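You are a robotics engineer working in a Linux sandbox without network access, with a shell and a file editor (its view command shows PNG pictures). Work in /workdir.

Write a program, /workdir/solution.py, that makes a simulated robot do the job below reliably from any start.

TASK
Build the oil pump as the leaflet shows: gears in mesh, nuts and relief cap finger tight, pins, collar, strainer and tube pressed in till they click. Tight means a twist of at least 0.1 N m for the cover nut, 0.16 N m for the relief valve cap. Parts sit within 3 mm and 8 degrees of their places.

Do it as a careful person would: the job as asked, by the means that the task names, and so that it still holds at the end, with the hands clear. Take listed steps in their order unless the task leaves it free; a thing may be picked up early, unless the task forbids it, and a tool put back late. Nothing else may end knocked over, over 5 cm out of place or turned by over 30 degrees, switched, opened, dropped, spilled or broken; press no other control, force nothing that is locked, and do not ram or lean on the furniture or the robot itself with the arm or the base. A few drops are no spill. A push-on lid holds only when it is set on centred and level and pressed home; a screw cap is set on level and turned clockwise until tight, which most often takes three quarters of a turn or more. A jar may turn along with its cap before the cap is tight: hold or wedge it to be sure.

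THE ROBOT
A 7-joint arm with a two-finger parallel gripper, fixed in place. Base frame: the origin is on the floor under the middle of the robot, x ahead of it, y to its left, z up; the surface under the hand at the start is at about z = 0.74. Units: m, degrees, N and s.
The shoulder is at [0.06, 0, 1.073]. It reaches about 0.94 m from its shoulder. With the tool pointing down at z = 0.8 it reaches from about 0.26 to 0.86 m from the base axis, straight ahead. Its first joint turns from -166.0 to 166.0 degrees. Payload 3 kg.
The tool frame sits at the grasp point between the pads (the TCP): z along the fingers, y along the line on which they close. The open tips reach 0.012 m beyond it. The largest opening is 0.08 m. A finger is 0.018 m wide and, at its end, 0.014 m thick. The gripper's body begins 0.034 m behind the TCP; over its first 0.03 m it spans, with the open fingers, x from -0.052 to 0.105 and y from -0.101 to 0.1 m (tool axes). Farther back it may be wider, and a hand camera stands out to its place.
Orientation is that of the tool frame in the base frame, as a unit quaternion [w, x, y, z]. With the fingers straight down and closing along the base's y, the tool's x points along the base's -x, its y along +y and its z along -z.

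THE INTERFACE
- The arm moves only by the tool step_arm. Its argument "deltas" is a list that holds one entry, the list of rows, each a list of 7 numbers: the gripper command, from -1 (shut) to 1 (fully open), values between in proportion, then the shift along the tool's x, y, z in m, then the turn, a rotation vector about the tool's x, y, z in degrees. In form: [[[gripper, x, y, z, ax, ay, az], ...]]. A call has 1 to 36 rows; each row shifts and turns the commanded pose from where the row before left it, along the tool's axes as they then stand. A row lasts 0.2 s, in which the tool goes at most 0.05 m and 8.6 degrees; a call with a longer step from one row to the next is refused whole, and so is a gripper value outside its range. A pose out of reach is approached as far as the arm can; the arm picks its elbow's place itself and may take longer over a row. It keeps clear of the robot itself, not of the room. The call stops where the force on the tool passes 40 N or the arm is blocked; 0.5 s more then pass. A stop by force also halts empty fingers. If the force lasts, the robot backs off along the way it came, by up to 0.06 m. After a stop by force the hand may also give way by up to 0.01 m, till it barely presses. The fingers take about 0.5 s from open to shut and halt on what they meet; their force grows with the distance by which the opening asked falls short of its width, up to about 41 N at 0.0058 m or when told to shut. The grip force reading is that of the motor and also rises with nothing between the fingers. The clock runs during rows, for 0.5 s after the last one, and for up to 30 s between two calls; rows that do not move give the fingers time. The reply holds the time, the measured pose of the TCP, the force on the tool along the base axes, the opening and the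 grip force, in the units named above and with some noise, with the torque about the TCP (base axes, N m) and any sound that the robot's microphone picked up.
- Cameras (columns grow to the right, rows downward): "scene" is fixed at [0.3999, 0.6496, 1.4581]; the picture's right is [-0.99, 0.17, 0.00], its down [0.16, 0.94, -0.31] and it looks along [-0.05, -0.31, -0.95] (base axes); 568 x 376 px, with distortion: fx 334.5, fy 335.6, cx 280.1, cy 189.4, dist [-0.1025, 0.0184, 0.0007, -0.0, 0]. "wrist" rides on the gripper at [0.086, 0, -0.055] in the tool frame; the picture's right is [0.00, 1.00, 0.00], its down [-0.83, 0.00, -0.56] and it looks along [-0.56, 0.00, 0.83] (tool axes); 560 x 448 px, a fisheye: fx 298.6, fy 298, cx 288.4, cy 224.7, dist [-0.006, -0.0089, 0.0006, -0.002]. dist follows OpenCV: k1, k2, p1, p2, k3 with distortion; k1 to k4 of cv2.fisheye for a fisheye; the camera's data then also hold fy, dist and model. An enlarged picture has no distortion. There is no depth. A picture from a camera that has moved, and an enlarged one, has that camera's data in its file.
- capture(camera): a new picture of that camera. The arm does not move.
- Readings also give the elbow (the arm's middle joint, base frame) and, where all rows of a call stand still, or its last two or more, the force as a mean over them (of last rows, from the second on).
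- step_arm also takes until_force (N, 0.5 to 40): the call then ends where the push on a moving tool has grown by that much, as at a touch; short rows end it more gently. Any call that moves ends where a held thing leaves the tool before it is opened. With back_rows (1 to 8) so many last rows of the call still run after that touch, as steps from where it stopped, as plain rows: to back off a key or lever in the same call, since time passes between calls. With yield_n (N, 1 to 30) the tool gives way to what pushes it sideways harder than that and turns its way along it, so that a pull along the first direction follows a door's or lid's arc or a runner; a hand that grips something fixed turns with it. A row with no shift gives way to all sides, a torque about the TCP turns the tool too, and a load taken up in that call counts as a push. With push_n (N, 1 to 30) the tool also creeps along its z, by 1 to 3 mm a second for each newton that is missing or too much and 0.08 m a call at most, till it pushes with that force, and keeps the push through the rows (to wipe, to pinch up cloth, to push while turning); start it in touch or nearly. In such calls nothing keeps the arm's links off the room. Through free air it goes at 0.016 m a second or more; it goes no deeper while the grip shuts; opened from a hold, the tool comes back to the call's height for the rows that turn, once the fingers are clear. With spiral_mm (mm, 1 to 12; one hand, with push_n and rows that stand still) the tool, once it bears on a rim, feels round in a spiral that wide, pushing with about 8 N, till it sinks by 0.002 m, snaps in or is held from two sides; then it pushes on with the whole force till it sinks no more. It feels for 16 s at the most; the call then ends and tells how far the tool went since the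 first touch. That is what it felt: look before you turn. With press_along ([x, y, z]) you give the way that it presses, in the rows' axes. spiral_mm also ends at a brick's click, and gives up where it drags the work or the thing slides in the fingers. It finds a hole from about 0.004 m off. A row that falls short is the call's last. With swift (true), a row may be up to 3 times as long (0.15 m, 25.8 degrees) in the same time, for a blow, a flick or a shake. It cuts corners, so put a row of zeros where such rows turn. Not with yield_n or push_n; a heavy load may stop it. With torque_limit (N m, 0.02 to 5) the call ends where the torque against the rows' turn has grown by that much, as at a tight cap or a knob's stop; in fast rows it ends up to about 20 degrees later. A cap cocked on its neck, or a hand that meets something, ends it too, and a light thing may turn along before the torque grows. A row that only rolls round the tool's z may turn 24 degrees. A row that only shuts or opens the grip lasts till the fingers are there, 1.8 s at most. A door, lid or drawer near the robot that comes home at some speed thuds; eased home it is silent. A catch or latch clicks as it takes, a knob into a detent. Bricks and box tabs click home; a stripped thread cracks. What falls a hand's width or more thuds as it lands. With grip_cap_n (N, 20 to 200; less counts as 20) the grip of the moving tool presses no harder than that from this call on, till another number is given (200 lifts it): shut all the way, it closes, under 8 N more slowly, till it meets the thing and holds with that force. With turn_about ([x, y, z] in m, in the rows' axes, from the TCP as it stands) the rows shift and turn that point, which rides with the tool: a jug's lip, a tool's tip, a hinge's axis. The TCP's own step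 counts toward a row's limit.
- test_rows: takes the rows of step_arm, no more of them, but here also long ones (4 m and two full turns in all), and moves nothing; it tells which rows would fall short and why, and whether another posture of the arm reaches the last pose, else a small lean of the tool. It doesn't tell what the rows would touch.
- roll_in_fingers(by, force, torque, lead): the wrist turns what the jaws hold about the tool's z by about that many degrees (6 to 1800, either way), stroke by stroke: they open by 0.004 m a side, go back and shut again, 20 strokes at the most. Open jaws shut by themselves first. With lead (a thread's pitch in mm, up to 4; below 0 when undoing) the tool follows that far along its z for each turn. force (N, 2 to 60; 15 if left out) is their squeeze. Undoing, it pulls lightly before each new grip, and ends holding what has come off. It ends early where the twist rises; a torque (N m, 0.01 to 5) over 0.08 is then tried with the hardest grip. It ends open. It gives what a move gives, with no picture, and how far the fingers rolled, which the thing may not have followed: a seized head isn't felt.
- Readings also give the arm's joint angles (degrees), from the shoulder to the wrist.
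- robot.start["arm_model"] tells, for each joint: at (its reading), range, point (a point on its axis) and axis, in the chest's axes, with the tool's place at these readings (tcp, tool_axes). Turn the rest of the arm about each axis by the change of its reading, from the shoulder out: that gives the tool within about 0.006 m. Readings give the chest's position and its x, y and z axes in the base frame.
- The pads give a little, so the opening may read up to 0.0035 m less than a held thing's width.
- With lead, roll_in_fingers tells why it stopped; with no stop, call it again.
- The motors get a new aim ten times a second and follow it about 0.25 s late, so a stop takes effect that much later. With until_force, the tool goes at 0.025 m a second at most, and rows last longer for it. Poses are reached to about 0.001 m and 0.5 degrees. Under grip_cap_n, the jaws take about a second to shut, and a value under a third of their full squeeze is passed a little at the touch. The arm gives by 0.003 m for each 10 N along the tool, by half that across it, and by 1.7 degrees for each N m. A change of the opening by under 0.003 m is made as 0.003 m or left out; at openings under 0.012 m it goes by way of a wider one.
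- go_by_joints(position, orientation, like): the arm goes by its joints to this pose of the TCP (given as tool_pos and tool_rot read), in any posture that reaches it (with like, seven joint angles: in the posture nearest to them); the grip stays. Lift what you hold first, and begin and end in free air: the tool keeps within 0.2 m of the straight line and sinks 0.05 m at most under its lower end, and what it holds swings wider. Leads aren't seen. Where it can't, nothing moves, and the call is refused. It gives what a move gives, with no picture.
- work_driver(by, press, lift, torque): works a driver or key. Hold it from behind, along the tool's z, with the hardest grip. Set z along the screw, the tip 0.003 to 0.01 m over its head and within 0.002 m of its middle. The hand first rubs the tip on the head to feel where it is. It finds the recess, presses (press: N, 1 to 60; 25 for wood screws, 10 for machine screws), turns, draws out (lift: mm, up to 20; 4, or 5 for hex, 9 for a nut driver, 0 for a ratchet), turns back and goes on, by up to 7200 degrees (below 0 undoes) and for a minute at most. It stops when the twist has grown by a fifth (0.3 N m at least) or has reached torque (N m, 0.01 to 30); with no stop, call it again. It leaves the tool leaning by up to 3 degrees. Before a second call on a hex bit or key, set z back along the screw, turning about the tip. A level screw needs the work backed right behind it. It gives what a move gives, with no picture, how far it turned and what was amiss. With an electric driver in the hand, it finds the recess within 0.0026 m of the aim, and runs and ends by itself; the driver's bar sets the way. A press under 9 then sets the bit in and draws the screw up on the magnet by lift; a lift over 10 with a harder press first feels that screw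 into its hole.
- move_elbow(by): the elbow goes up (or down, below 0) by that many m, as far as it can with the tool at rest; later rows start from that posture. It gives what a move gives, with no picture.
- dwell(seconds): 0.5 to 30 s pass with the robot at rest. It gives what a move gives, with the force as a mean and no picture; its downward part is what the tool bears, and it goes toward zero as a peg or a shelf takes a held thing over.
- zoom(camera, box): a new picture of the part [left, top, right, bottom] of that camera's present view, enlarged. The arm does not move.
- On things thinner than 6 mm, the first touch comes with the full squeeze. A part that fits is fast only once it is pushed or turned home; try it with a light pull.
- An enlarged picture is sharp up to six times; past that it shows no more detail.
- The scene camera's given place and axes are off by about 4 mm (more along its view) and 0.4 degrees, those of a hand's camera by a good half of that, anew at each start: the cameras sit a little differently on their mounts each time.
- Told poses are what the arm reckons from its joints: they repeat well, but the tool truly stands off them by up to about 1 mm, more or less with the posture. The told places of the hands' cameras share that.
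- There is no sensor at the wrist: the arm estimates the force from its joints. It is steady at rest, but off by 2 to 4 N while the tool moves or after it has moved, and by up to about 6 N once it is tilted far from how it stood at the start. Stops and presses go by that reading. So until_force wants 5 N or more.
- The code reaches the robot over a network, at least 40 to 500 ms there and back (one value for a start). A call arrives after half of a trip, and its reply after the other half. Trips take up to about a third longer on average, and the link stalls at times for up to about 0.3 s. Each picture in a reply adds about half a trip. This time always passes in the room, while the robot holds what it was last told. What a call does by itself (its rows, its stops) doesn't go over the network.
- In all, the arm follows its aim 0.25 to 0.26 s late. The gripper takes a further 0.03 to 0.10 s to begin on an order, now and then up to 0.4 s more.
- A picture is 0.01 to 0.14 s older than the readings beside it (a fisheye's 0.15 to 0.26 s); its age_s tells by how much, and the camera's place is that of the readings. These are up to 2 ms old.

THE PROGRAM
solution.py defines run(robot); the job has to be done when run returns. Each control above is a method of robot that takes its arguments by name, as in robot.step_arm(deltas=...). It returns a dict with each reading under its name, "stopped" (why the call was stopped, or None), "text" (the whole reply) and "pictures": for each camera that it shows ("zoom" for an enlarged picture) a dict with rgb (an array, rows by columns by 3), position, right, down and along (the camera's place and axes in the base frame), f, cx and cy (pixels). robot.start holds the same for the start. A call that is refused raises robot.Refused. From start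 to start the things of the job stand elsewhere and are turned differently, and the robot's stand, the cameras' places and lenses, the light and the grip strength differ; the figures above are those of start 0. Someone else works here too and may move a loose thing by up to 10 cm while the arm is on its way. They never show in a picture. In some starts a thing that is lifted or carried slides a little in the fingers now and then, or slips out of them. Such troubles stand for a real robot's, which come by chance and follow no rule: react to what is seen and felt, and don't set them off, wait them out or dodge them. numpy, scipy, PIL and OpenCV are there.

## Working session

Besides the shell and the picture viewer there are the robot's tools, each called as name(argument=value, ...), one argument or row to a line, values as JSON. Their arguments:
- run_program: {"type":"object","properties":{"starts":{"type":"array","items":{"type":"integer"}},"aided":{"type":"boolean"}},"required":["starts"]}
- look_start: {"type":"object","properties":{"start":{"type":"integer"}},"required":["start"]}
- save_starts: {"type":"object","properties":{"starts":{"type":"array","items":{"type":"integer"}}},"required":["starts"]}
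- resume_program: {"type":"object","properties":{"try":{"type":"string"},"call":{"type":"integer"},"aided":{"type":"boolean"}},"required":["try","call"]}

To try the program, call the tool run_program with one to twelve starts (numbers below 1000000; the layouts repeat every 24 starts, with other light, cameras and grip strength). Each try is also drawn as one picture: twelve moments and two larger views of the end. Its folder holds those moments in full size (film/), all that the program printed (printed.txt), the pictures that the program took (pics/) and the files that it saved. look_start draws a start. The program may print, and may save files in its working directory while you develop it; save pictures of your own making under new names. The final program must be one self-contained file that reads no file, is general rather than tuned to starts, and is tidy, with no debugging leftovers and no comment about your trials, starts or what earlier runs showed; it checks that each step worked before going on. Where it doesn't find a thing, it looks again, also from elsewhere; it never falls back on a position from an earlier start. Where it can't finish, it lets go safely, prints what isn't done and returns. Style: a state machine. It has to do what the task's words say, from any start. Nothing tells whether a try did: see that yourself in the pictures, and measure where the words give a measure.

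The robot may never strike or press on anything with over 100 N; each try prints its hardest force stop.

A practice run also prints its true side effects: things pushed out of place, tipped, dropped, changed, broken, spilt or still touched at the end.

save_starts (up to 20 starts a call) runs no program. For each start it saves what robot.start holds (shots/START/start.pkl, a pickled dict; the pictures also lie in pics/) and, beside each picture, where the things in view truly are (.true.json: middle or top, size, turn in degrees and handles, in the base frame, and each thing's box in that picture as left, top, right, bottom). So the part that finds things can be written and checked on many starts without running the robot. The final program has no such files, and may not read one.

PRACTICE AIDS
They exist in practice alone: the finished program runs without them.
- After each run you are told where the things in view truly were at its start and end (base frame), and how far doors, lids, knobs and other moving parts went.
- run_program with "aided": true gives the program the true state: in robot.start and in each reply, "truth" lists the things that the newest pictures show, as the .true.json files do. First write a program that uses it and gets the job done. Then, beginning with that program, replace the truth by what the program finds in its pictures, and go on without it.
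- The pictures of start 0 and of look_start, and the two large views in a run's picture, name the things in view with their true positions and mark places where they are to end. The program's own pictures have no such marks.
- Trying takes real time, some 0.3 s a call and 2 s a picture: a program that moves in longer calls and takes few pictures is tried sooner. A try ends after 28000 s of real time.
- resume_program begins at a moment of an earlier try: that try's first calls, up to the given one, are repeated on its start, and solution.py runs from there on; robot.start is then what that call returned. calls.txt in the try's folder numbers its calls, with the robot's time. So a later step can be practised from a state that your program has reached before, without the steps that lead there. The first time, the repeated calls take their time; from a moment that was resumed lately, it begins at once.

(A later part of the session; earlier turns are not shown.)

run_program(
  starts=[44,68],
  aided=true,
)

```text
start 44: the program ran to its end; ended at 603 s after 501 calls; force stops 0; side effects: none; picture: runs/044_start44/film.png
truly, at the start (base frame, m): oil pump body middle [0.172, 0.495, 0.774], turned -81.0 degrees; idler gear middle [-0.229, 0.625, 0.752], turned -161.0 degrees; drive gear middle [-0.103, 0.344, 0.785], turned 62.0 degrees; pump cover middle [0.391, 0.358, 0.753], turned -29.0 degrees; relief plunger middle [0.002, 0.731, 0.751], turned 11.0 degrees; relief spring middle [0.251, 0.629, 0.755], turned 75.0 degrees; drive sprocket middle [0.405, 0.492, 0.756], turned -136.0 degrees; idler spindle middle [-0.234, 0.42, 0.747], turned -30.0 degrees; dowel pin middle [0.032, 0.412, 0.746], turned -82.0 degrees; dowel pin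 middle [0.205, 0.317, 0.746], turned -1.0 degrees; cover nut middle [0.068, 0.714, 0.746], turned -45.0 degrees; cover nut middle [0.373, 0.733, 0.746], turned -103.0 degrees; cover nut middle [0.416, 0.701, 0.746], turned 109.0 degrees; cover nut middle [0.262, 0.358, 0.746], turned -2.0 degrees; relief valve cap middle [0.156, 0.35, 0.752], turned -148.0 degrees; retaining collar middle [0.55, 0.352, 0.746], turned -31.0 degrees
truly, at the end (base frame, m): oil pump body middle [0.172, 0.495, 0.774], turned -81.0 degrees; idler gear middle [0.174, 0.474, 0.771], turned 114.0 degrees; drive gear middle [0.168, 0.514, 0.793], turned 66.0 degrees; pump cover middle [0.391, 0.358, 0.753], turned -29.0 degrees; relief plunger middle [0.002, 0.731, 0.751], turned 11.0 degrees; relief spring middle [0.251, 0.629, 0.755], turned 75.0 degrees; drive sprocket middle [0.405, 0.492, 0.756], turned -136.0 degrees; idler spindle middle [0.175, 0.475, 0.771], turned 117.0 degrees; dowel pin middle [0.18, 0.44, 0.785], turned -116.0 degrees; dowel pin middle [0.163, 0.549, 0.785], turned -23.0 degrees; cover nut middle [0.068, 0.714, 0.746], turned -45.0 degrees; cover nut middle [0.373, 0.733, 0.746], turned -103.0 degrees; cover nut middle [0.416, 0.701, 0.746], turned 109.0 degrees; cover nut middle [0.262, 0.358, 0.746], turned -2.0 degrees; relief valve cap middle [0.156, 0.35, 0.752], turned -148.0 degrees; retaining collar middle [0.55, 0.352, 0.746], turned -31.0 degrees

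start 68: the program ran to its end; ended at 769 s after 446 calls; force stops 0; side effects: none; picture: runs/044_start68/film.png
truly, at the start (base frame, m): oil pump body middle [0.172, 0.495, 0.774], turned -81.0 degrees; idler gear middle [-0.229, 0.625, 0.752], turned -161.0 degrees; drive gear middle [-0.103, 0.344, 0.785], turned 62.0 degrees; pump cover middle [0.391, 0.358, 0.753], turned -29.0 degrees; relief plunger middle [0.002, 0.731, 0.751], turned 11.0 degrees; relief spring middle [0.251, 0.629, 0.755], turned 75.0 degrees; drive sprocket middle [0.405, 0.492, 0.756], turned -136.0 degrees; idler spindle middle [-0.234, 0.42, 0.747], turned -30.0 degrees; dowel pin middle [0.032, 0.412, 0.746], turned -82.0 degrees; dowel pin middle [0.205, 0.317, 0.746], turned -1.0 degrees; cover nut middle [0.068, 0.714, 0.746], turned -45.0 degrees; cover nut middle [0.373, 0.733, 0.746], turned -103.0 degrees; cover nut middle [0.416, 0.701, 0.746], turned 109.0 degrees; cover nut middle [0.262, 0.358, 0.746], turned -2.0 degrees; relief valve cap middle [0.156, 0.35, 0.752], turned -148.0 degrees; retaining collar middle [0.55, 0.352, 0.746], turned -31.0 degrees
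truly, at the end (base frame, m): oil pump body middle [0.172, 0.495, 0.774], turned -81.0 degrees; idler gear middle [0.175, 0.475, 0.771], turned -126.0 degrees; drive gear middle [0.169, 0.514, 0.793], turned 89.0 degrees; pump cover middle [0.391, 0.358, 0.753], turned -29.0 degrees; relief plunger middle [0.002, 0.731, 0.751], turned 11.0 degrees; relief spring middle [0.251, 0.629, 0.755], turned 75.0 degrees; drive sprocket middle [0.405, 0.492, 0.756], turned -136.0 degrees; idler spindle middle [0.175, 0.475, 0.771], turned 169.0 degrees; dowel pin middle [0.18, 0.44, 0.785], turned -130.0 degrees; dowel pin middle [0.163, 0.549, 0.785], turned 79.0 degrees; cover nut middle [0.068, 0.714, 0.746], turned -45.0 degrees; cover nut middle [0.373, 0.733, 0.746], turned -103.0 degrees; cover nut middle [0.416, 0.701, 0.746], turned 109.0 degrees; cover nut middle [0.262, 0.358, 0.746], turned -2.0 degrees; relief valve cap middle [0.156, 0.35, 0.752], turned -148.0 degrees; retaining collar middle [0.55, 0.352, 0.746], turned -31.0 degrees
SET_DOWN: the arm did not get there (the held thing left the tool; the commanded pose is now the measured one)
APPROACH: the arm did not get there (stopped in row 2: the arm was blocked (arm near the robot's body); the commanded pose is now the measured one)
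APPROACH: the arm did not get there (stopped in row 1: the arm was blocked (arm near the robot's body); the commanded pose is now the measured one)
APPROACH: the arm did not get there (stopped in row 1: the arm was blocked (arm near the robot's body); the commanded pose is now the measured one)
```

```bash
cd /workdir; for s in 44 68; do echo == $s; grep -E "^\[[0-9]+ t[0-9]+\] " runs/044_start$s/log.txt | grep -E "choose|TROUBLE|CRASH|search|nudge" | cut -c1-200; done
```

```text
== 44
[68 t84] step 0 choose -> APPROACH cpu 2.3 strainer q0.60 at [253.9 551.1 761.5] lean 75.4 NUDGE joints [ 55.  37.   7. 115.  25.  43.  40.]
[76 t133] step 0 nudge -> SEARCH cpu 0.0 
[83 t139] step 0 search -> CHOOSE cpu 6.5 
[83 t139] step 0 choose -> APPROACH cpu 0.3 pin q0.57 at [ 32.2 411.8 747.4] lean 90.0 SHIFT joints [ 94.  23.   0. 151.   0.   7.  -0.]
[103 t169] step 0 choose -> APPROACH cpu 0.2 pin q1.00 at [-142.3  686.5  747.3] lean 89.9 STAND joints [  95.   56.    8.   83.   27.   44. -108.]
[124 t194] step 0 choose -> APPROACH cpu 0.1 pin q1.00 at [-65.9 685.7 752.3] lean 0.5 FIT joints [100.  51.   0.  89.  -0.  41.   5.]
[155 t229] step 1 choose -> APPROACH cpu 0.5 pin q0.65 at [206.2 316.8 747.4] lean 90.3 SHIFT joints [ 66.  19.  -0. 161.  -1.   0.  70.]
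[176 t252] step 1 choose -> APPROACH cpu 0.2 pin q1.00 at [505.9 391.8 747.4] lean 89.4 STAND joints [  22.   39.   17.  118.   40.   21. -110.]
[197 t280] step 1 choose -> APPROACH cpu 0.1 pin q1.00 at [507.3 391.5 752.2] lean 0.3 FIT joints [ 41.  37.   0. 116.   0.  27. -44.]
[225 t312] step 2 choose -> APPROACH cpu 0.5 spindle q0.72 at [-233.3  419.5  748.3] lean 90.0 STAND joints [ 116.   32.    5.  126.   16.   29. -133.]
[242 t336] step 2 search -> CHOOSE cpu 1.0 
[242 t336] step 2 choose -> APPROACH cpu 0.3 spindle q0.88 at [-268.   472.5  748.6] lean 89.6 STAND joints [ 115.   37.    6.  117.   17.   29. -115.]
[264 t368] step 2 choose -> APPROACH cpu 0.1 spindle q1.00 at [-93.4 697.7 766.2] lean 0.0 FIT joints [102.  50.   0.  84.   0.  45. -58.]
[299 t405] step 3 choose -> APPROACH cpu 0.4 idler gear q0.74 at [-228.4  624.2  753.5] lean 0.2 FIT joints [115.  49.   0.  92.   0.  39. -49.]
[325 t435] step 4 choose -> APPROACH cpu 0.9 drive gear q0.61 at [-102.   343.4  786.2] lean 0.2 STAND joints [ 115.   10.   -0.  165.   -1.   -7. -180.]
[350 t474] step 4 search -> CHOOSE cpu 4.8 
[350 t474] step 4 choose -> APPROACH cpu 0.6 drive gear q0.71 at [-102.4  343.7  786.2] lean 0.1 STAND joints [115.  10.   0. 165.  -1.  -7.   0.]
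[374 t509] step 4 search -> CHOOSE cpu 4.8 
[374 t509] step 4 choose -> APPROACH cpu 0.6 drive gear q0.74 at [-102.4  344.   786.2] lean 0.1 STAND joints [132.  11. -25. 159. -58.  -0.  80.]
[397 t540] step 4 search -> CHOOSE cpu 4.5 
[397 t540] step 4 choose -> APPROACH cpu 0.5 drive gear q0.78 at [-102.5  343.6  786.2] lean 0.3 STAND joints [132.  11. -26. 159. -58.  -1.  80.]
[420 t573] step 4 choose -> APPROACH cpu 0.1 drive gear q1.00 at [-127.6  693.2  786.2] lean 0.2 FIT joints [105.  50.   0.  84.   0.  47.   5.]
== 68
[57 t99] step 0 choose -> APPROACH cpu 2.1 strainer q0.65 at [252.6 550.7 760. ] lean 75.6 NUDGE joints [ 55.  37.   7. 115.  25.  43.  40.]
[65 t153] step 0 nudge -> SEARCH cpu 0.0 
[72 t163] step 0 search -> CHOOSE cpu 6.0 
[72 t163] step 0 choose -> APPROACH cpu 0.3 pin q0.60 at [ 30.6 410.8 747.2] lean 89.7 SHIFT joints [ 95.  22.  -1. 152.  -1.   6.  -4.]
[84 t192] set_down TROUBLE the arm did not get there (the held thing left the tool; the commanded pose is now the measured one)
[93 t205] step 0 search -> CHOOSE cpu 0.8 
[93 t205] step 0 choose -> APPROACH cpu 0.2 pin q0.79 at [-140.8  684.3  747.1] lean 89.9 STAND joints [  97.   60.    6.   73.   22.   58. -122.]
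[114 t242] step 0 choose -> APPROACH cpu 0.1 pin q1.00 at [-65.5 684.8 752. ] lean 0.3 FIT joints [100.  50.   0.  89.  -0.  40.  25.]
[143 t290] step 1 choose -> APPROACH cpu 0.5 pin q0.70 at [205.  316.1 747.1] lean 89.9 SHIFT joints [ 65.  19.   0. 162.   0.  -1.  67.]
[165 t326] step 1 choose -> APPROACH cpu 0.2 pin q1.00 at [505.  391.9 747.1] lean 89.6 STAND joints [  18.   40.   20.  118.   49.   23. -120.]
[186 t364] step 1 choose -> APPROACH cpu 0.1 pin q1.00 at [503.5 390.9 751.9] lean 0.2 FIT joints [ 41.  37.   0. 116.  -0.  27. -89.]
[214 t412] step 2 choose -> APPROACH cpu 0.5 spindle q0.75 at [-234.4  419.8  748. ] lean 90.0 STAND joints [ 116.   32.    5.  126.   16.   29. -133.]
[236 t452] step 2 choose -> APPROACH cpu 0.1 spindle q1.00 at [-34.3 695.2 766. ] lean 0.4 FIT joints [98. 48.  0. 89. -0. 43. 43.]
[272 t509] step 3 choose -> APPROACH cpu 0.3 idler gear q0.72 at [-230.   623.4  753.3] lean 0.3 FIT joints [115.  49.   0.  92.  -0.  39.  60.]
[299 t556] step 4 choose -> APPROACH cpu 0.9 drive gear q0.61 at [-103.5  343.3  785.9] lean 0.5 STAND joints [124.  10. -16. 158. -58.   5.  96.]
[322 t604] step 4 search -> CHOOSE cpu 5.0 
[322 t604] step 4 choose -> APPROACH cpu 0.6 drive gear q0.78 at [-103.6  343.4  785.9] lean 0.4 STAND joints [100.  11.  24. 159.  59.   0. -81.]
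[332 t637] approach TROUBLE the arm did not get there (stopped in row 2: the arm was blocked (arm near the robot's body); the commanded pose is now the measured one)
[334 t641] step 4 choose -> APPROACH cpu 0.7 drive gear q0.78 at [-103.7  343.7  785.9] lean 0.2 STAND joints [115.  10.   0. 165.  -1.  -7.   0.]
[341 t658] approach TROUBLE the arm did not get there (stopped in row 1: the arm was blocked (arm near the robot's body); the commanded pose is now the measured one)
[343 t662] step 4 choose -> APPROACH cpu 0.6 drive gear q0.78 at [-103.5  343.2  785.9] lean 0.3 STAND joints [131.  11. -25. 159. -59.  -0.  81.]
[347 t672] approach TROUBLE the arm did not get there (stopped in row 1: the arm was blocked (arm near the robot's body); the commanded pose is now the measured one)
[349 t675] step 4 choose -> APPROACH cpu 0.6 drive gear q0.78 at [-103.5  343.2  785.9] lean 0.3 STAND joints [131.  11. -25. 159. -59.  -0.  81.]
[375 t725] step 4 choose -> APPROACH cpu 0.1 drive gear q1.00 at [-129.   693.3  785.9] lean 0.0 FIT joints [105.  50.   0.  83.  -0.  47.  20.]
```

```bash
cd /workdir; awk '/^\[325 t435\]/,/^\[420 t573\]/' runs/044_start44/log.txt | grep -v "^      " | cut -c1-260 | head -120
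```

```text
[325 t435] step 4 check -> CHOOSE cpu 0.4 
[325 t435] step 4 choose -> APPROACH cpu 0.9 drive gear q0.61 at [-102.   343.4  786.2] lean 0.2 STAND joints [ 115.   10.   -0.  165.   -1.   -7. -180.]
   REFUSED go_by_joints it found no way there; nothing moved {'position': [-0.10224381058433483, 0.34265869963035445, 0.9172757483386853], 'like': [115.48753422453547, -15.711128700354278, -0.2591614668093518, 167.1380928230285, -0.20936494573632858, 16.577435
   REFUSED go_by_joints it found no way there; nothing moved {'position': [-0.10224381058433483, 0.34265869963035445, 0.9172757483386853], 'like': [115.48753422453547, -15.711128700354278, -0.2591614668093518, 167.1380928230285, -0.20936494573632858, 16.577435
   REFUSED go_by_joints it found no way there; nothing moved {'position': [-0.10224381058433483, 0.34265869963035445, 0.9172757483386853], 'like': [115.48753422453547, -15.711128700354278, -0.2591614668093518, 167.1380928230285, -0.20936494573632858, 16.577435
 sight drive gear q0.61 at [-102.   343.4  786.2] lean 0.2 -> drive gear q0.60 at [-102.5  343.7  786.2] lean 0.1 truth [-103.  344.  785.] yaw 62.0 tilt 0 {'foot_top_z': [0.74, 0.83]}
   REFUSED go_by_joints it found no way there; nothing moved {'position': [-0.10311118370052576, 0.34353801779244886, 0.9173936102669369], 'like': [120.09859716863438, -15.228525723034178, -6.129659381087947, 165.2538325976562, -21.216522055951252, 20.59300060
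   REFUSED go_by_joints it found no way there; nothing moved {'position': [-0.10246254666672644, 0.3448908574887172, 0.9201985401901782], 'like': [131.4492985843172, -16.46426286151709, -20.064829690543974, 165.5769162988281, -24.508261027975628, 19.7965003033
   REFUSED go_by_joints it found no way there; nothing moved {'position': [-0.10232481076857641, 0.3444407817803469, 0.919433326566759], 'like': [137.1246492921586, -17.082131430758544, -27.032414845271987, 165.73845814941404, -26.154130513987816, 19.398250151
   REFUSED go_by_joints it found no way there; nothing moved {'position': [-0.10246254666672644, 0.3448908574887172, 0.9201985401901782], 'like': [131.4492985843172, -16.46426286151709, -20.064829690543974, 165.5769162988281, -24.508261027975628, 19.7965003033
   REFUSED go_by_joints it found no way there; nothing moved {'position': [-0.10311118370052576, 0.34353801779244886, 0.9173936102669369], 'like': [120.09859716863438, -15.228525723034178, -6.129659381087947, 165.2538325976562, -21.216522055951252, 20.59300060
   REFUSED go_by_joints it found no way there; nothing moved {'position': [-0.10300166949418259, 0.345188242625757, 0.9212670643904476], 'like': [130.2492985843172, -16.36426286151709, -18.264829690543973, 165.0769162988281, -26.858261027975626, 20.99650030339
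   REFUSED go_by_joints it found no way there; nothing moved {'position': [-0.10311118370052576, 0.34353801779244886, 0.9173936102669369], 'like': [120.09859716863438, -15.228525723034178, -6.129659381087947, 165.2538325976562, -21.216522055951252, 20.59300060
 sight drive gear q0.61 at [-102.5  343.7  786.2] lean 0.1 -> drive gear q0.74 at [-102.4  343.4  786.2] lean 0.1 truth [-103.  344.  785.] yaw 62.0 tilt 0 {'foot_top_z': [0.74, 0.83]}
[337 t456] step 4 approach -> GRASP cpu 1.7 
   [339 t460.2] step_arm 4 {} p [-102.8  343.5  881.3] F [-0.6 -1.2 -0.5] M [ 0.36 -0.19  0.25] w 28.3 g 0  {'out of reach, approached as far as the arm can': "row 3 (row 3: the arm would meet the robot's body; short by 0.012 m and 0.0 degrees)"}
[340 t461] step 4 grasp -> SEARCH cpu 0.0 
   REFUSED go_by_joints it found no way there; nothing moved {'position': [-0.09327358136780886, 0.35140547804413647, 0.9074053879213849], 'like': [116.20904496275723, -10.8458088579115, -1.7659889417344212, 159.82790991244863, -16.30266537965447, 29.834528035
   REFUSED go_by_joints it found no way there; nothing moved {'position': [-0.09872930431412139, 0.36016999212220935, 0.9047581344972009], 'like': [119.75452248137861, -4.82290442895575, -4.432994470867211, 150.7139549562243, -8.951332689827236, 43.41726401786
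   REFUSED go_by_joints it found no way there; nothing moved {'position': [-0.09872930431412139, 0.36016999212220935, 0.9047581344972009], 'like': [119.75452248137861, -4.82290442895575, -4.432994470867211, 150.7139549562243, -8.951332689827236, 43.41726401786
   REFUSED go_by_joints it found no way there; nothing moved {'position': [-0.09327358136780886, 0.35140547804413647, 0.9074053879213849], 'like': [116.20904496275723, -10.8458088579115, -1.7659889417344212, 159.82790991244863, -16.30266537965447, 29.834528035
   REFUSED go_by_joints it found no way there; nothing moved {'position': [-0.09538326274129884, 0.35684009600832245, 0.9054101570320834], 'like': [118.60452248137861, -7.82290442895575, -3.6829944708672104, 155.31395495622434, -12.751332689827235, 36.51726401
   REFUSED go_by_joints it found no way there; nothing moved {'position': [-0.09327358136780886, 0.35140547804413647, 0.9074053879213849], 'like': [116.20904496275723, -10.8458088579115, -1.7659889417344212, 159.82790991244863, -16.30266537965447, 29.834528035
[350 t474] step 4 search -> CHOOSE cpu 4.8 
[350 t474] step 4 choose -> APPROACH cpu 0.6 drive gear q0.71 at [-102.4  343.7  786.2] lean 0.1 STAND joints [115.  10.   0. 165.  -1.  -7.   0.]
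   REFUSED go_by_joints it found no way there; nothing moved {'position': [-0.10306326135662465, 0.3431752516800792, 0.9176690699219973], 'like': [115.00864003274178, -15.60459585429378, 0.41085172819085614, 167.03820033697767, 0.512277576200411, 16.5710740218
   REFUSED go_by_joints it found no way there; nothing moved {'position': [-0.1102009777203102, 0.3436055552385173, 0.9185315622718786], 'like': [137.10432001637088, -15.252297927146891, -23.644574135904573, 162.71910016848884, -16.893861211899793, 25.33553701
   REFUSED go_by_joints it found no way there; nothing moved {'position': [-0.10480657892582239, 0.34636423579042547, 0.9142691978196426], 'like': [148.15216000818543, -15.076148963573445, -35.67228706795229, 160.55955008424442, -25.596930605949893, 29.7177685
   REFUSED go_by_joints it found no way there; nothing moved {'position': [-0.1102009777203102, 0.3436055552385173, 0.9185315622718786], 'like': [137.10432001637088, -15.252297927146891, -23.644574135904573, 162.71910016848884, -16.893861211899793, 25.33553701
   REFUSED go_by_joints it found no way there; nothing moved {'position': [-0.10306326135662465, 0.3431752516800792, 0.9176690699219973], 'like': [115.00864003274178, -15.60459585429378, 0.41085172819085614, 167.03820033697767, 0.512277576200411, 16.5710740218
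   REFUSED go_by_joints it found no way there; nothing moved {'position': [-0.11405217981939486, 0.3435109768117638, 0.9284569823852763], 'like': [136.9043200163709, -17.65229792714689, -23.844574135904573, 164.26910016848882, -16.593861211899796, 22.685537010
   REFUSED go_by_joints it found no way there; nothing moved {'position': [-0.10306326135662465, 0.3431752516800792, 0.9176690699219973], 'like': [115.00864003274178, -15.60459585429378, 0.41085172819085614, 167.03820033697767, 0.512277576200411, 16.5710740218
 sight drive gear q0.71 at [-102.4  343.7  786.2] lean 0.1 -> drive gear q0.77 at [-102.3  343.6  786.2] lean 0.1 truth [-103.  344.  785.] yaw 62.0 tilt 0 {'foot_top_z': [0.74, 0.83]}
   REFUSED go_by_joints it found no way there; nothing moved {'position': [-0.10305250170251626, 0.3434168974755896, 0.9173709286695577], 'like': [119.06923243816419, -14.043989820526562, -2.801790048638601, 162.07943029354757, -24.13952515301491, 28.148350309
   REFUSED go_by_joints it found no way there; nothing moved {'position': [-0.10228747373006279, 0.3457870178074181, 0.9205991970640502], 'like': [131.6846162190821, -15.97199491026328, -19.2008950243193, 163.9897151467738, -26.169762576507456, 23.474175154707
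   REFUSED go_by_joints it found no way there; nothing moved {'position': [-0.10274695570447737, 0.34503419356234166, 0.919782112681902], 'like': [137.99230810954106, -16.93599745513164, -27.40044751215965, 164.9448575733869, -27.184881288253727, 21.1370875773
   REFUSED go_by_joints it found no way there; nothing moved {'position': [-0.10228747373006279, 0.3457870178074181, 0.9205991970640502], 'like': [131.6846162190821, -15.97199491026328, -19.2008950243193, 163.9897151467738, -26.169762576507456, 23.474175154707
   REFUSED go_by_joints it found no way there; nothing moved {'position': [-0.10305250170251626, 0.3434168974755896, 0.9173709286695577], 'like': [119.06923243816419, -14.043989820526562, -2.801790048638601, 162.07943029354757, -24.13952515301491, 28.148350309
   REFUSED go_by_joints it found no way there; nothing moved {'position': [-0.10228576471395392, 0.3466959685499161, 0.9230898111772541], 'like': [132.58461621908208, -15.921994910263281, -19.0508950243193, 162.63971514677377, -30.16976257650746, 26.9241751547
   REFUSED go_by_joints it found no way there; nothing moved {'position': [-0.10305250170251626, 0.3434168974755896, 0.9173709286695577], 'like': [119.06923243816419, -14.043989820526562, -2.801790048638601, 162.07943029354757, -24.13952515301491, 28.148350309
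 sight drive gear q0.71 at [-102.3  343.6  786.2] lean 0.1 -> drive gear q0.67 at [-102.6  343.2  786.2] lean 0.3 truth [-103.  344.  785.] yaw 62.0 tilt 0 {'foot_top_z': [0.74, 0.83]}
[362 t492] step 4 approach -> GRASP cpu 1.6 
   [364 t496.6] step_arm 4 {} p [-103.2  342.6  868.5] F [-0.3 -0.2 -0.5] M [ 0.29 -0.13  0.25] w 27.7 g 0  {'out of reach, approached as far as the arm can': "row 4 (row 4: the arm would meet the robot's body; short by 0.016 m and 0.0 degrees)"}
[365 t498] step 4 grasp -> SEARCH cpu 0.0 
   REFUSED go_by_joints it found no way there; nothing moved {'position': [-0.09114011947500678, 0.34527033886742514, 0.9075912076324717], 'like': [116.84800997440995, -10.572259730731272, -1.7678913520488164, 158.31475155181377, -14.120466248213924, 35.104630
   REFUSED go_by_joints it found no way there; nothing moved {'position': [-0.09114011947500678, 0.34527033886742514, 0.9075912076324717], 'like': [116.84800997440995, -10.572259730731272, -1.7678913520488164, 158.31475155181377, -14.120466248213924, 35.104630
   REFUSED go_by_joints it found no way there; nothing moved {'position': [-0.09052012710977507, 0.351560283925939, 0.9062011552137847], 'like': [117.72400498720498, -7.736129865365636, -3.433945676024408, 154.3073757759069, -8.410233124106963, 40.452315232367
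   REFUSED go_by_joints it found no way there; nothing moved {'position': [-0.09114011947500678, 0.34527033886742514, 0.9075912076324717], 'like': [116.84800997440995, -10.572259730731272, -1.7678913520488164, 158.31475155181377, -14.120466248213924, 35.104630
[374 t509] step 4 search -> CHOOSE cpu 4.8 
[374 t509] step 4 choose -> APPROACH cpu 0.6 drive gear q0.74 at [-102.4  344.   786.2] lean 0.1 STAND joints [132.  11. -25. 159. -58.  -0.  80.]
   REFUSED go_by_joints it found no way there; nothing moved {'position': [-0.10297398514067566, 0.3439063543114238, 0.9174683079444248], 'like': [120.17717990696949, -15.218293301226982, -6.278141920175003, 165.27684426697328, -21.107729121212444, 20.47599712
   REFUSED go_by_joints it found no way there; nothing moved {'position': [-0.1025411070426186, 0.3453403948570361, 0.9172832067563702], 'like': [141.18858995348472, -15.109146650613491, -27.8890709600875, 161.03842213348665, -25.853864560606223, 30.0379985604
   REFUSED go_by_joints it found no way there; nothing moved {'position': [-0.09846718235981322, 0.34568921284420834, 0.9134555894795309], 'like': [151.69429497674236, -15.054573325306745, -38.694535480043754, 158.91921106674334, -28.22693228030311, 34.8189992
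   REFUSED go_by_joints it found no way there; nothing moved {'position': [-0.1025411070426186, 0.3453403948570361, 0.9172832067563702], 'like': [141.18858995348472, -15.109146650613491, -27.8890709600875, 161.03842213348665, -25.853864560606223, 30.0379985604
   REFUSED go_by_joints it found no way there; nothing moved {'position': [-0.10297398514067566, 0.3439063543114238, 0.9174683079444248], 'like': [120.17717990696949, -15.218293301226982, -6.278141920175003, 165.27684426697328, -21.107729121212444, 20.47599712
   REFUSED go_by_joints it found no way there; nothing moved {'position': [-0.10678163735654976, 0.3462756407297574, 0.9252442556820268], 'like': [140.48858995348473, -17.00914665061349, -27.5890709600875, 162.33842213348663, -29.103864560606223, 27.3879985604
   REFUSED go_by_joints it found no way there; nothing moved {'position': [-0.10297398514067566, 0.3439063543114238, 0.9174683079444248], 'like': [120.17717990696949, -15.218293301226982, -6.278141920175003, 165.27684426697328, -21.107729121212444, 20.47599712
 sight drive gear q0.74 at [-102.4  344.   786.2] lean 0.1 -> drive gear q0.74 at [-102.2  343.6  786.2] lean 0.2 truth [-103.  344.  785.] yaw 62.0 tilt 0 {'foot_top_z': [0.74, 0.83]}
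   REFUSED go_by_joints it found no way there; nothing moved {'position': [-0.10337157991679533, 0.34311296410158, 0.9172350320188604], 'like': [118.94671460806288, -13.99539614467355, -2.6206050201615625, 161.98002610557015, -24.06475450115136, 28.35924538520
   REFUSED go_by_joints it found no way there; nothing moved {'position': [-0.10316908615524815, 0.3459127595057668, 0.9202908338848036], 'like': [130.82335730403145, -15.297698072336775, -17.06030251008078, 162.79001305278507, -30.282377250575678, 26.17962269
   REFUSED go_by_joints it found no way there; nothing moved {'position': [-0.10368817122829709, 0.34576832612957575, 0.9196311013652991], 'like': [136.76167865201572, -15.948849036168388, -24.28015125504039, 163.19500652639255, -33.39118862528784, 25.08981134
   REFUSED go_by_joints it found no way there; nothing moved {'position': [-0.10316908615524815, 0.3459127595057668, 0.9202908338848036], 'like': [130.82335730403145, -15.297698072336775, -17.06030251008078, 162.79001305278507, -30.282377250575678, 26.17962269
   REFUSED go_by_joints it found no way there; nothing moved {'position': [-0.10337157991679533, 0.34311296410158, 0.9172350320188604], 'like': [118.94671460806288, -13.99539614467355, -2.6206050201615625, 161.98002610557015, -24.06475450115136, 28.35924538520
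   REFUSED go_by_joints it found no way there; nothing moved {'position': [-0.10389273485382344, 0.34726514501199524, 0.92488828161308], 'like': [135.72335730403142, -15.947698072336774, -21.46030251008078, 161.54001305278507, -32.98237725057568, 29.4796226926
   REFUSED go_by_joints it found no way there; nothing moved {'position': [-0.10337157991679533, 0.34311296410158, 0.9172350320188604], 'like': [118.94671460806288, -13.99539614467355, -2.6206050201615625, 161.98002610557015, -24.06475450115136, 28.35924538520
   [384 t526.4] step_arm 1 {} p [-104.   346.2  921.2] F [-0.5  0.9 -0.6] M [0.14 0.13 0.17] w 79.5 g 0  {'out of reach, approached as far as the arm can': "row 1 (row 1: the arm would meet the robot's body; short by 0.004 m and 3.0 degrees)"}
 sight drive gear q0.74 at [-102.2  343.6  786.2] lean 0.2 -> drive gear q0.67 at [-102.5  343.2  786.2] lean 0.2 truth [-103.  344.  785.] yaw 62.0 tilt 0 {'foot_top_z': [0.74, 0.83]}
[387 t528] step 4 approach -> GRASP cpu 1.5 
   [388 t530.4] step_arm 23 {} p [-103.1  342.7  917.1] F [-2.3  0.6  0. ] M [ 0.09 -0.28 -0.06] w 27.5 g 0  {'out of reach, approached as far as the arm can': "row 4 (row 4: the arm would meet the robot's body; short by 0.0 m and 8.0 degrees)"}
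   [389 t531.1] step_arm 20 {} p [-103.1  342.7  917.1] F [-2.3  0.6  0. ] M [ 0.1  -0.29 -0.07] w 27.5 g 0  {'out of reach, approached as far as the arm can': "row 1 (row 1: the arm would meet the robot's body; short by 0.003 m and 8.0 degrees)"}
[390 t532] step 4 grasp -> SEARCH cpu 0.0 
[397 t540] step 4 search -> CHOOSE cpu 4.5 
[397 t540] step 4 choose -> APPROACH cpu 0.5 drive gear q0.78 at [-102.5  343.6  786.2] lean 0.3 STAND joints [132.  11. -26. 159. -58.  -1.  80.]
   REFUSED go_by_joints it found no way there; nothing moved {'position': [-0.10319330336569457, 0.34295482669965066, 0.9172898300785604], 'like': [120.4642758666047, -15.319065770674985, -6.584809099017952, 165.39059990008195, -21.128411768982254, 20.39056343
   REFUSED go_by_joints it found no way there; nothing moved {'position': [-0.0926499094822527, 0.36359303339528765, 0.9084994261599432], 'like': [114.58213793330235, -7.059532885337493, -0.4424045495089759, 153.495299950041, -9.464205884491127, 38.69528171899
   REFUSED go_by_joints it found no way there; nothing moved {'position': [-0.0926499094822527, 0.36359303339528765, 0.9084994261599432], 'like': [114.58213793330235, -7.059532885337493, -0.4424045495089759, 153.495299950041, -9.464205884491127, 38.69528171899
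   REFUSED go_by_joints it found no way there; nothing moved {'position': [-0.10319330336569457, 0.34295482669965066, 0.9172898300785604], 'like': [120.4642758666047, -15.319065770674985, -6.584809099017952, 165.39059990008195, -21.128411768982254, 20.39056343
   REFUSED go_by_joints it found no way there; nothing moved {'position': [-0.09580477044331749, 0.3562808760496653, 0.9125626558578843], 'like': [119.98213793330234, -11.259532885337492, -5.992404549508976, 159.44529995004098, -15.814205884491127, 29.54528171
   REFUSED go_by_joints it found no way there; nothing moved {'position': [-0.10319330336569457, 0.34295482669965066, 0.9172898300785604], 'like': [120.4642758666047, -15.319065770674985, -6.584809099017952, 165.39059990008195, -21.128411768982254, 20.39056343
 sight drive gear q0.78 at [-102.5  343.6  786.2] lean 0.3 -> drive gear q0.74 at [-102.5  343.4  786.2] lean 0.2 truth [-103.  344.  785.] yaw 62.0 tilt 0 {'foot_top_z': [0.74, 0.83]}
[403 t551] step 4 approach -> GRASP cpu 0.7 
 inspect drive gear support 0.6638391881355098 moved [-0.1  -0.47 -0.07] turned [ 0.13 -0.58  0.14] centre in tool [ 4.47 -0.26 23.69] world [-102.11  343.17  815.9 ] lean 0.5 truth [-103.  344.  814.] yaw 62.0 tilt 0 {'foot_top_z': [0.77, 0.859]}
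[410 t560] step 4 grasp -> SET_DOWN cpu 0.4 
 inspect drive gear support 0.671016139372339 moved [-0.03 -0.05 -0.01] turned [-0.13  0.04 -0.11] centre in tool [ 4.44 -0.31 23.68] world [-128.01  692.98  810.96] lean 0.1 truth [-128.  694.  810.] yaw 76.0 tilt 0 {'foot_top_z': [0.765, 0.855]}
[420 t573] step 4 set_down -> CHOOSE cpu 0.5 
```

```bash
cd /workdir; awk '/^\[299 t556\]/,/^\[375 t725\]/' runs/044_start68/log.txt | grep -v "^      " | cut -c1-330 | head -90
```

```text
[299 t556] step 4 check -> CHOOSE cpu 0.4 
[299 t556] step 4 choose -> APPROACH cpu 0.9 drive gear q0.61 at [-103.5  343.3  785.9] lean 0.5 STAND joints [124.  10. -16. 158. -58.   5.  96.]
   REFUSED go_by_joints it found no way there; nothing moved {'position': [-0.10274559039251374, 0.343339486770348, 0.9170925895142855], 'like': [119.11420390796398, -14.720708988681098, -3.9247407580682006, 163.85198238802388, -23.413915430503717, 23.914594301920978, 65.28081933375917], 'orientation': [0.08493102255583249, -0.5
   REFUSED go_by_joints it found no way there; nothing moved {'position': [-0.10274559039251374, 0.343339486770348, 0.9170925895142855], 'like': [119.11420390796398, -14.720708988681098, -3.9247407580682006, 163.85198238802388, -23.413915430503717, 23.914594301920978, 65.28081933375917], 'orientation': [0.08493102255583249, -0.5
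   REFUSED go_by_joints it found no way there; nothing moved {'position': [-0.10274559039251374, 0.343339486770348, 0.9170925895142855], 'like': [119.11420390796398, -14.720708988681098, -3.9247407580682006, 163.85198238802388, -23.413915430503717, 23.914594301920978, 65.28081933375917], 'orientation': [0.08493102255583249, -0.5
 sight drive gear q0.61 at [-103.5  343.3  785.9] lean 0.5 -> drive gear q0.68 at [-103.5  343.3  785.9] lean 0.2 truth [-103.  344.  785.] yaw 62.0 tilt 0 {'foot_top_z': [0.74, 0.83]}
   REFUSED go_by_joints it found no way there; nothing moved {'position': [-0.10274833969373334, 0.3432997904867955, 0.9170774100383993], 'like': [110.2591292192593, -15.199509570527812, 6.646838997889823, 165.19250981074939, 21.65027972839664, 20.690053594880258, -48.439872352000194], 'orientation': [-0.030779467843261573, 0.95
   REFUSED go_by_joints it found no way there; nothing moved {'position': [-0.1094838353618249, 0.34157189304926616, 0.9223866768043734], 'like': [128.42956460962964, -15.949754785263906, -13.826580501055087, 163.7462549053747, -9.024860135801681, 24.39502679744013, 14.0800638239999], 'orientation': [-0.032322962343932414, 0.811
   REFUSED go_by_joints it found no way there; nothing moved {'position': [-0.10732761905878152, 0.34183912530544014, 0.9207684013207318], 'like': [137.51478230481482, -16.324877392631954, -24.063290250527544, 163.02312745268736, -24.362430067900842, 26.247513398720066, 45.340031911999944], 'orientation': [0.0560910010433715, -0
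   REFUSED go_by_joints it found no way there; nothing moved {'position': [-0.1094838353618249, 0.34157189304926616, 0.9223866768043734], 'like': [128.42956460962964, -15.949754785263906, -13.826580501055087, 163.7462549053747, -9.024860135801681, 24.39502679744013, 14.0800638239999], 'orientation': [-0.032322962343932414, 0.811
   REFUSED go_by_joints it found no way there; nothing moved {'position': [-0.10274833969373334, 0.3432997904867955, 0.9170774100383993], 'like': [110.2591292192593, -15.199509570527812, 6.646838997889823, 165.19250981074939, 21.65027972839664, 20.690053594880258, -48.439872352000194], 'orientation': [-0.030779467843261573, 0.95
   REFUSED go_by_joints it found no way there; nothing moved {'position': [-0.11105518487238901, 0.34460478429993735, 0.930894519498568], 'like': [132.62956460962965, -17.64975478526391, -19.02658050105509, 163.84625490537468, -4.42486013580168, 24.095026797440127, -9.819936176000096], 'orientation': [-0.02335739104956517, 0.894
   REFUSED go_by_joints it found no way there; nothing moved {'position': [-0.10274833969373334, 0.3432997904867955, 0.9170774100383993], 'like': [110.2591292192593, -15.199509570527812, 6.646838997889823, 165.19250981074939, 21.65027972839664, 20.690053594880258, -48.439872352000194], 'orientation': [-0.030779467843261573, 0.95
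 sight drive gear q0.61 at [-103.5  343.3  785.9] lean 0.2 -> drive gear q0.75 at [-103.6  344.   785.9] lean 0.1 truth [-103.  344.  785.] yaw 62.0 tilt 0 {'foot_top_z': [0.74, 0.83]}
[311 t584] step 4 approach -> GRASP cpu 1.5 
   [312 t588.4] step_arm 12 {} p [-102.7  343.5  917.2] F [0.3 0.7 0.1] M [-0.19  0.05  0.06] w 28.5 g 0  {'out of reach, approached as far as the arm can': "row 10 (row 10: the arm would meet the robot's body; short by 0.0 m and 7.0 degrees)"}
   [313 t590.7] step_arm 4 {} p [-104.5  344.   859.8] F [-0.4  1.   1.4] M [-0.2   0.06  0.08] w 28.5 g 0  {'out of reach, approached as far as the arm can': "row 4 (row 4: the arm would meet the robot's body; short by 0.008 m and 3.0 degrees)"}
   [314 t592.1] step_arm 13 {'until_force': 8} p [-103.9  343.7  855.7] F [-0.4 -0.2  2.3] M [-0.06  0.05  0.22] w 28.5 g 0  {'out of reach, approached as far as the arm can': "row 2 (row 2: the arm would meet the robot's body; short by 0.003 m and 0.0 degrees)"}
[315 t594] step 4 grasp -> SEARCH cpu 0.0 
[322 t604] step 4 search -> CHOOSE cpu 5.0 
[322 t604] step 4 choose -> APPROACH cpu 0.6 drive gear q0.78 at [-103.6  343.4  785.9] lean 0.4 STAND joints [100.  11.  24. 159.  59.   0. -81.]
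   REFUSED go_by_joints it found no way there; nothing moved {'position': [-0.10270629865061098, 0.342979494179611, 0.9172413511869434], 'like': [110.47114990433921, -15.187331512526827, 6.363318950348318, 165.149904140992, 21.65824368264453, 20.799968472282103, -48.80746114579239], 'orientation': [-0.030056996444033784, 0.95078
   REFUSED go_by_joints it found no way there; nothing moved {'position': [-0.12412424876472465, 0.3471947212245268, 0.907299908405206], 'like': [107.3855749521696, -7.0436657562634135, 10.031659475174159, 153.524952070496, 7.629121841322266, 38.64998423614105, -29.653730572896194], 'orientation': [0.052224401336766604, 0.940581
   REFUSED go_by_joints it found no way there; nothing moved {'position': [-0.12317019888729866, 0.3515829484097651, 0.905263003901111], 'like': [105.8427874760848, -2.971832878131707, 11.86582973758708, 147.71247603524802, 0.6145609206611327, 47.574992118070526, -20.076865286448097], 'orientation': [0.06970409291253814, 0.92572
   REFUSED go_by_joints it found no way there; nothing moved {'position': [-0.12412424876472465, 0.3471947212245268, 0.907299908405206], 'like': [107.3855749521696, -7.0436657562634135, 10.031659475174159, 153.524952070496, 7.629121841322266, 38.64998423614105, -29.653730572896194], 'orientation': [0.052224401336766604, 0.940581
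   REFUSED go_by_joints it found no way there; nothing moved {'position': [-0.10270629865061098, 0.342979494179611, 0.9172413511869434], 'like': [110.47114990433921, -15.187331512526827, 6.363318950348318, 165.149904140992, 21.65824368264453, 20.799968472282103, -48.80746114579239], 'orientation': [-0.030056996444033784, 0.95078
   REFUSED go_by_joints it found no way there; nothing moved {'position': [-0.09115724340780139, 0.303734587233386, 0.8295325981375044], 'like': [59.23557495216961, 3.556334243736587, 55.53165947517416, 158.724952070496, -2.8708781586777334, 31.749984236141053, -26.553730572896193], 'orientation': [0.08787638390870732, 0.9458738
   REFUSED go_by_joints it found no way there; nothing moved {'position': [-0.10270629865061098, 0.342979494179611, 0.9172413511869434], 'like': [110.47114990433921, -15.187331512526827, 6.363318950348318, 165.149904140992, 21.65824368264453, 20.799968472282103, -48.80746114579239], 'orientation': [-0.030056996444033784, 0.95078
 sight drive gear q0.78 at [-103.6  343.4  785.9] lean 0.4 -> drive gear q0.75 at [-103.7  343.7  785.9] lean 0.2 truth [-103.  344.  785.] yaw 62.0 tilt 0 {'foot_top_z': [0.74, 0.83]}
   REFUSED go_by_joints it found no way there; nothing moved {'position': [-0.10774206470173399, 0.3545201085841823, 0.9505150241940623], 'like': [115.12035673304733, -20.497831364997516, 0.4804783471853682, 166.94905345504574, 0.6308978417001967, 16.549129479716083, -0.7699219835257214], 'orientation': [-0.07885466466649813, 0.
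   REFUSED go_by_joints it found no way there; nothing moved {'position': [-0.05819989846920666, 0.33756867999102635, 0.8706605981286001], 'like': [80.61017836652367, -9.448915682498757, 31.540239173592685, 165.97452672752286, -10.034551079149901, 18.92456473985804, -1.9349609917628607], 'orientation': [-0.07385948703300471, 0.8
   REFUSED go_by_joints it found no way there; nothing moved {'position': [-0.04805643319906531, 0.3193039749913636, 0.8382169648345846], 'like': [63.35508918326184, -3.924457841249379, 47.070119586796345, 165.48726336376143, -15.367275539574951, 20.11228236992902, -2.5174804958814305], 'orientation': [-0.03782031389075358, 0.89
   REFUSED go_by_joints it found no way there; nothing moved {'position': [-0.05819989846920666, 0.33756867999102635, 0.8706605981286001], 'like': [80.61017836652367, -9.448915682498757, 31.540239173592685, 165.97452672752286, -10.034551079149901, 18.92456473985804, -1.9349609917628607], 'orientation': [-0.07385948703300471, 0.8
   [332 t637.1] step_arm 2 {} p [-52.5 327.8 853.6] F [-0.4  0.3  0.8] M [-0.16  0.12  0.17] w 80.1 g 0 stopped in row 2: the arm was blocked (arm near the robot's body); the commanded pose is n 
[332 t637] approach TROUBLE the arm did not get there (stopped in row 2: the arm was blocked (arm near the robot's body); the commanded pose is now the measured one)
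[334 t641] step 4 recover -> CHOOSE cpu 0.0 
[334 t641] step 4 choose -> APPROACH cpu 0.7 drive gear q0.78 at [-103.7  343.7  785.9] lean 0.2 STAND joints [115.  10.   0. 165.  -1.  -7.   0.]
   REFUSED go_by_joints it found no way there; nothing moved {'position': [-0.10260086344603975, 0.34355629601325094, 0.9168032042135463], 'like': [115.12035673304733, -15.497831364997518, 0.48047834718537175, 166.94905345504574, 0.6308978417002002, 16.549129479716083, -0.7699219835257209], 'orientation': [-0.055450111988976786,
   REFUSED go_by_joints it found no way there; nothing moved {'position': [-0.08057283381662629, 0.33479150103773053, 0.9033152116717165], 'like': [114.76017836652366, -14.69891568249876, -2.159760826407314, 166.22452672752286, -9.3345510791499, 22.82456473985804, 0.2150390082371395], 'orientation': [-0.05264119625907329, 0.8682
   REFUSED go_by_joints it found no way there; nothing moved {'position': [-0.06698631512585151, 0.330867368517257, 0.8975254001166545], 'like': [114.58008918326183, -14.29945784124938, -3.4798804132036567, 165.86226336376143, -14.31727553957495, 25.96228236992902, 0.7075195041185698], 'orientation': [-0.05331659863993439, 0.878
   REFUSED go_by_joints it found no way there; nothing moved {'position': [-0.08057283381662629, 0.33479150103773053, 0.9033152116717165], 'like': [114.76017836652366, -14.69891568249876, -2.159760826407314, 166.22452672752286, -9.3345510791499, 22.82456473985804, 0.2150390082371395], 'orientation': [-0.05264119625907329, 0.8682
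   REFUSED go_by_joints it found no way there; nothing moved {'position': [-0.10260086344603975, 0.34355629601325094, 0.9168032042135463], 'like': [115.12035673304733, -15.497831364997518, 0.48047834718537175, 166.94905345504574, 0.6308978417002002, 16.549129479716083, -0.7699219835257209], 'orientation': [-0.055450111988976786,
   REFUSED go_by_joints it found no way there; nothing moved {'position': [-0.0940266696694766, 0.3388581183299438, 0.9110396582294131], 'like': [124.11017836652366, -15.44891568249876, -11.509760826407314, 166.22452672752286, -10.7845510791499, 20.524564739858043, 4.215039008237139], 'orientation': [-0.05014025002282524, 0.8563
   REFUSED go_by_joints it found no way there; nothing moved {'position': [-0.10260086344603975, 0.34355629601325094, 0.9168032042135463], 'like': [115.12035673304733, -15.497831364997518, 0.48047834718537175, 166.94905345504574, 0.6308978417002002, 16.549129479716083, -0.7699219835257209], 'orientation': [-0.055450111988976786,
 sight drive gear q0.78 at [-103.7  343.7  785.9] lean 0.2 -> drive gear q0.78 at [-103.5  343.2  785.9] lean 0.3 truth [-103.  344.  785.] yaw 62.0 tilt 0 {'foot_top_z': [0.74, 0.83]}
   REFUSED go_by_joints it found no way there; nothing moved {'position': [-0.10286556309353322, 0.34291003742001425, 0.9167485977851616], 'like': [120.3456752052112, -15.24600457074316, -6.233086616894198, 165.2945485717842, -21.233902115437544, 20.532177219903183, 47.77651218452957], 'orientation': [0.07643148010571062, -0.676
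   REFUSED go_by_joints it found no way there; nothing moved {'position': [-0.10217358696055283, 0.3443295451457382, 0.9187079573027666], 'like': [130.8228376026056, -16.223002285371578, -19.1165433084471, 165.64727428589208, -23.01695105771877, 19.51608860995159, 32.13825609226478], 'orientation': [-0.0655218721312577, 0.766363
   REFUSED go_by_joints it found no way there; nothing moved {'position': [-0.10191256438872438, 0.34416146759909966, 0.9179156693482623], 'like': [136.0614188013028, -16.71150114268579, -25.55827165422355, 165.82363714294604, -23.908475528859384, 19.008044304975797, 24.31912804613239], 'orientation': [-0.059780054755886436, 0.8
   [341 t658.1] step_arm 1 {} p [-103.2  342.9  916.8] F [ 0.1 -0.3  0.3] M [-0.16  0.1   0.16] w 80.1 g 0 stopped in row 1: the arm was blocked (arm near the robot's body); the commanded pose is n 
[341 t658] approach TROUBLE the arm did not get there (stopped in row 1: the arm was blocked (arm near the robot's body); the commanded pose is now the measured one)
[343 t662] step 4 recover -> CHOOSE cpu 0.0 
[343 t662] step 4 choose -> APPROACH cpu 0.6 drive gear q0.78 at [-103.5  343.2  785.9] lean 0.3 STAND joints [131.  11. -25. 159. -59.  -0.  81.]
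   REFUSED go_by_joints it found no way there; nothing moved {'position': [-0.10286556309353322, 0.34291003742001425, 0.9167485977851616], 'like': [120.3456752052112, -15.24600457074316, -6.233086616894202, 165.2945485717842, -21.233902115437544, 20.532177219903183, 47.77651218452957], 'orientation': [0.07643148010571062, -0.676
   REFUSED go_by_joints it found no way there; nothing moved {'position': [-0.1009995781688942, 0.34566087853992944, 0.9401883310373429], 'like': [129.5728376026056, -20.32300228537158, -17.2665433084471, 165.04727428589212, -22.616951057718772, 24.21608860995159, 32.488256092264784], 'orientation': [-0.0716647099735955, 0.76210
   REFUSED go_by_joints it found no way there; nothing moved {'position': [-0.10086170185206277, 0.34510765404557886, 0.9493742837727102], 'like': [134.1864188013028, -22.86150114268579, -22.78327165422355, 164.92363714294606, -23.308475528859386, 26.058044304975795, 24.84412804613239], 'orientation': [-0.0647066280540593, 0.801
   REFUSED go_by_joints it found no way there; nothing moved {'position': [-0.1009995781688942, 0.34566087853992944, 0.9401883310373429], 'like': [129.5728376026056, -20.32300228537158, -17.2665433084471, 165.04727428589212, -22.616951057718772, 24.21608860995159, 32.488256092264784], 'orientation': [-0.0716647099735955, 0.76210
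   REFUSED go_by_joints it found no way there; nothing moved {'position': [-0.10286556309353322, 0.34291003742001425, 0.9167485977851616], 'like': [120.3456752052112, -15.24600457074316, -6.233086616894202, 165.2945485717842, -21.233902115437544, 20.532177219903183, 47.77651218452957], 'orientation': [0.07643148010571062, -0.676
   REFUSED go_by_joints it found no way there; nothing moved {'position': [-0.10118904703761306, 0.34537663465953583, 0.9306684333564889], 'like': [129.72283760260558, -18.37300228537158, -17.416543308447103, 164.9472742858921, -26.06695105771877, 23.066088609951592, 42.93825609226479], 'orientation': [-0.0768383824184918, 0.720
   REFUSED go_by_joints it found no way there; nothing moved {'position': [-0.10286556309353322, 0.34291003742001425, 0.9167485977851616], 'like': [120.3456752052112, -15.24600457074316, -6.233086616894202, 165.2945485717842, -21.233902115437544, 20.532177219903183, 47.77651218452957], 'orientation': [0.07643148010571062, -0.676
   [347 t671.8] step_arm 1 {} p [-101.   345.4  930.1] F [-0.6 -0.2 -0.6] M [-0.04  0.06  0.09] w 80.1 g 0 stopped in row 1: the arm was blocked (arm near the robot's body); the commanded pose is n 
[347 t672] approach TROUBLE the arm did not get there (stopped in row 1: the arm was blocked (arm near the robot's body); the commanded pose is now the measured one)
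[349 t675] step 4 recover -> CHOOSE cpu 0.0 
[349 t675] step 4 choose -> APPROACH cpu 0.6 drive gear q0.78 at [-103.5  343.2  785.9] lean 0.3 STAND joints [131.  11. -25. 159. -59.  -0.  81.]
 sight drive gear q0.78 at [-103.5  343.2  785.9] lean 0.3 -> drive gear q0.74 at [-103.5  343.1  785.9] lean 0.1 truth [-103.  344.  785.] yaw 62.0 tilt 0 {'foot_top_z': [0.74, 0.83]}
   REFUSED go_by_joints it found no way there; nothing moved {'position': [-0.10246270939894872, 0.343136775400984, 0.9171447561653492], 'like': [110.13360131221695, -15.234551200601414, 6.830235464644787, 165.2364679545979, 21.689202810014656, 20.64847421333298, -48.574413891505564], 'orientation': [-0.03132139600681593, 0.9503
   REFUSED go_by_joints it found no way there; nothing moved {'position': [-0.10482916665544406, 0.3439680657155035, 0.9205992885748303], 'like': [124.66680065610848, -15.717275600300706, -10.534882267677606, 164.76823397729896, -6.405398594992672, 21.724237106666493, 4.162793054247217], 'orientation': [-0.04042503816751959, 0.8
   REFUSED go_by_joints it found no way there; nothing moved {'position': [-0.10409540915569988, 0.3435363955111722, 0.9191382329944524], 'like': [131.93340032805423, -15.958637800150353, -19.217441133838804, 164.5341169886495, -20.452699297496338, 22.262118553333245, 30.531396527123608], 'orientation': [-0.05702127230524435, 0.
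   REFUSED go_by_joints it found no way there; nothing moved {'position': [-0.10482916665544406, 0.3439680657155035, 0.9205992885748303], 'like': [124.66680065610848, -15.717275600300706, -10.534882267677606, 164.76823397729896, -6.405398594992672, 21.724237106666493, 4.162793054247217], 'orientation': [-0.04042503816751959, 0.8
   REFUSED go_by_joints it found no way there; nothing moved {'position': [-0.10246270939894872, 0.343136775400984, 0.9171447561653492], 'like': [110.13360131221695, -15.234551200601414, 6.830235464644787, 165.2364679545979, 21.689202810014656, 20.64847421333298, -48.574413891505564], 'orientation': [-0.03132139600681593, 0.9503
   REFUSED go_by_joints it found no way there; nothing moved {'position': [-0.10617208531853894, 0.3462593099408442, 0.9266142516366147], 'like': [129.2168006561085, -16.817275600300707, -15.834882267677607, 164.51823397729896, -2.1053985949926712, 22.17423710666649, -15.487206945752781], 'orientation': [-0.030970506354510204, 0
   REFUSED go_by_joints it found no way there; nothing moved {'position': [-0.10246270939894872, 0.343136775400984, 0.9171447561653492], 'like': [110.13360131221695, -15.234551200601414, 6.830235464644787, 165.2364679545979, 21.689202810014656, 20.64847421333298, -48.574413891505564], 'orientation': [-0.03132139600681593, 0.9503
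 sight drive gear q0.78 at [-103.5  343.1  785.9] lean 0.1 -> drive gear q0.74 at [-103.5  343.8  785.9] lean 0.1 truth [-103.  344.  785.] yaw 62.0 tilt 0 {'foot_top_z': [0.74, 0.83]}
[358 t692] step 4 approach -> GRASP cpu 1.4 
 inspect drive gear support 0.7291579726788964 moved [ 0.17 -0.13  0.17] turned [ 0.15 -0.05  0.25] centre in tool [ 4.95 -0.09 24.19] world [-103.71  343.09  815.31] lean 0.0 truth [-103.  343.  814.] yaw 62.0 tilt 0 {'foot_top_z': [0.77, 0.859]}
[365 t706] step 4 grasp -> SET_DOWN cpu 0.4 
 inspect drive gear support 0.7718909195828701 moved [-0.02 -0.01 -0.02] turned [-0.08 -0.06 -0.15] centre in tool [ 4.93 -0.1  24.17] world [-128.74  693.81  811.37] lean 0.1 truth [-128.  694.  810.] yaw 76.0 tilt 0 {'foot_top_z': [0.766, 0.855]}
[375 t725] step 4 set_down -> CHOOSE cpu 0.5 
```

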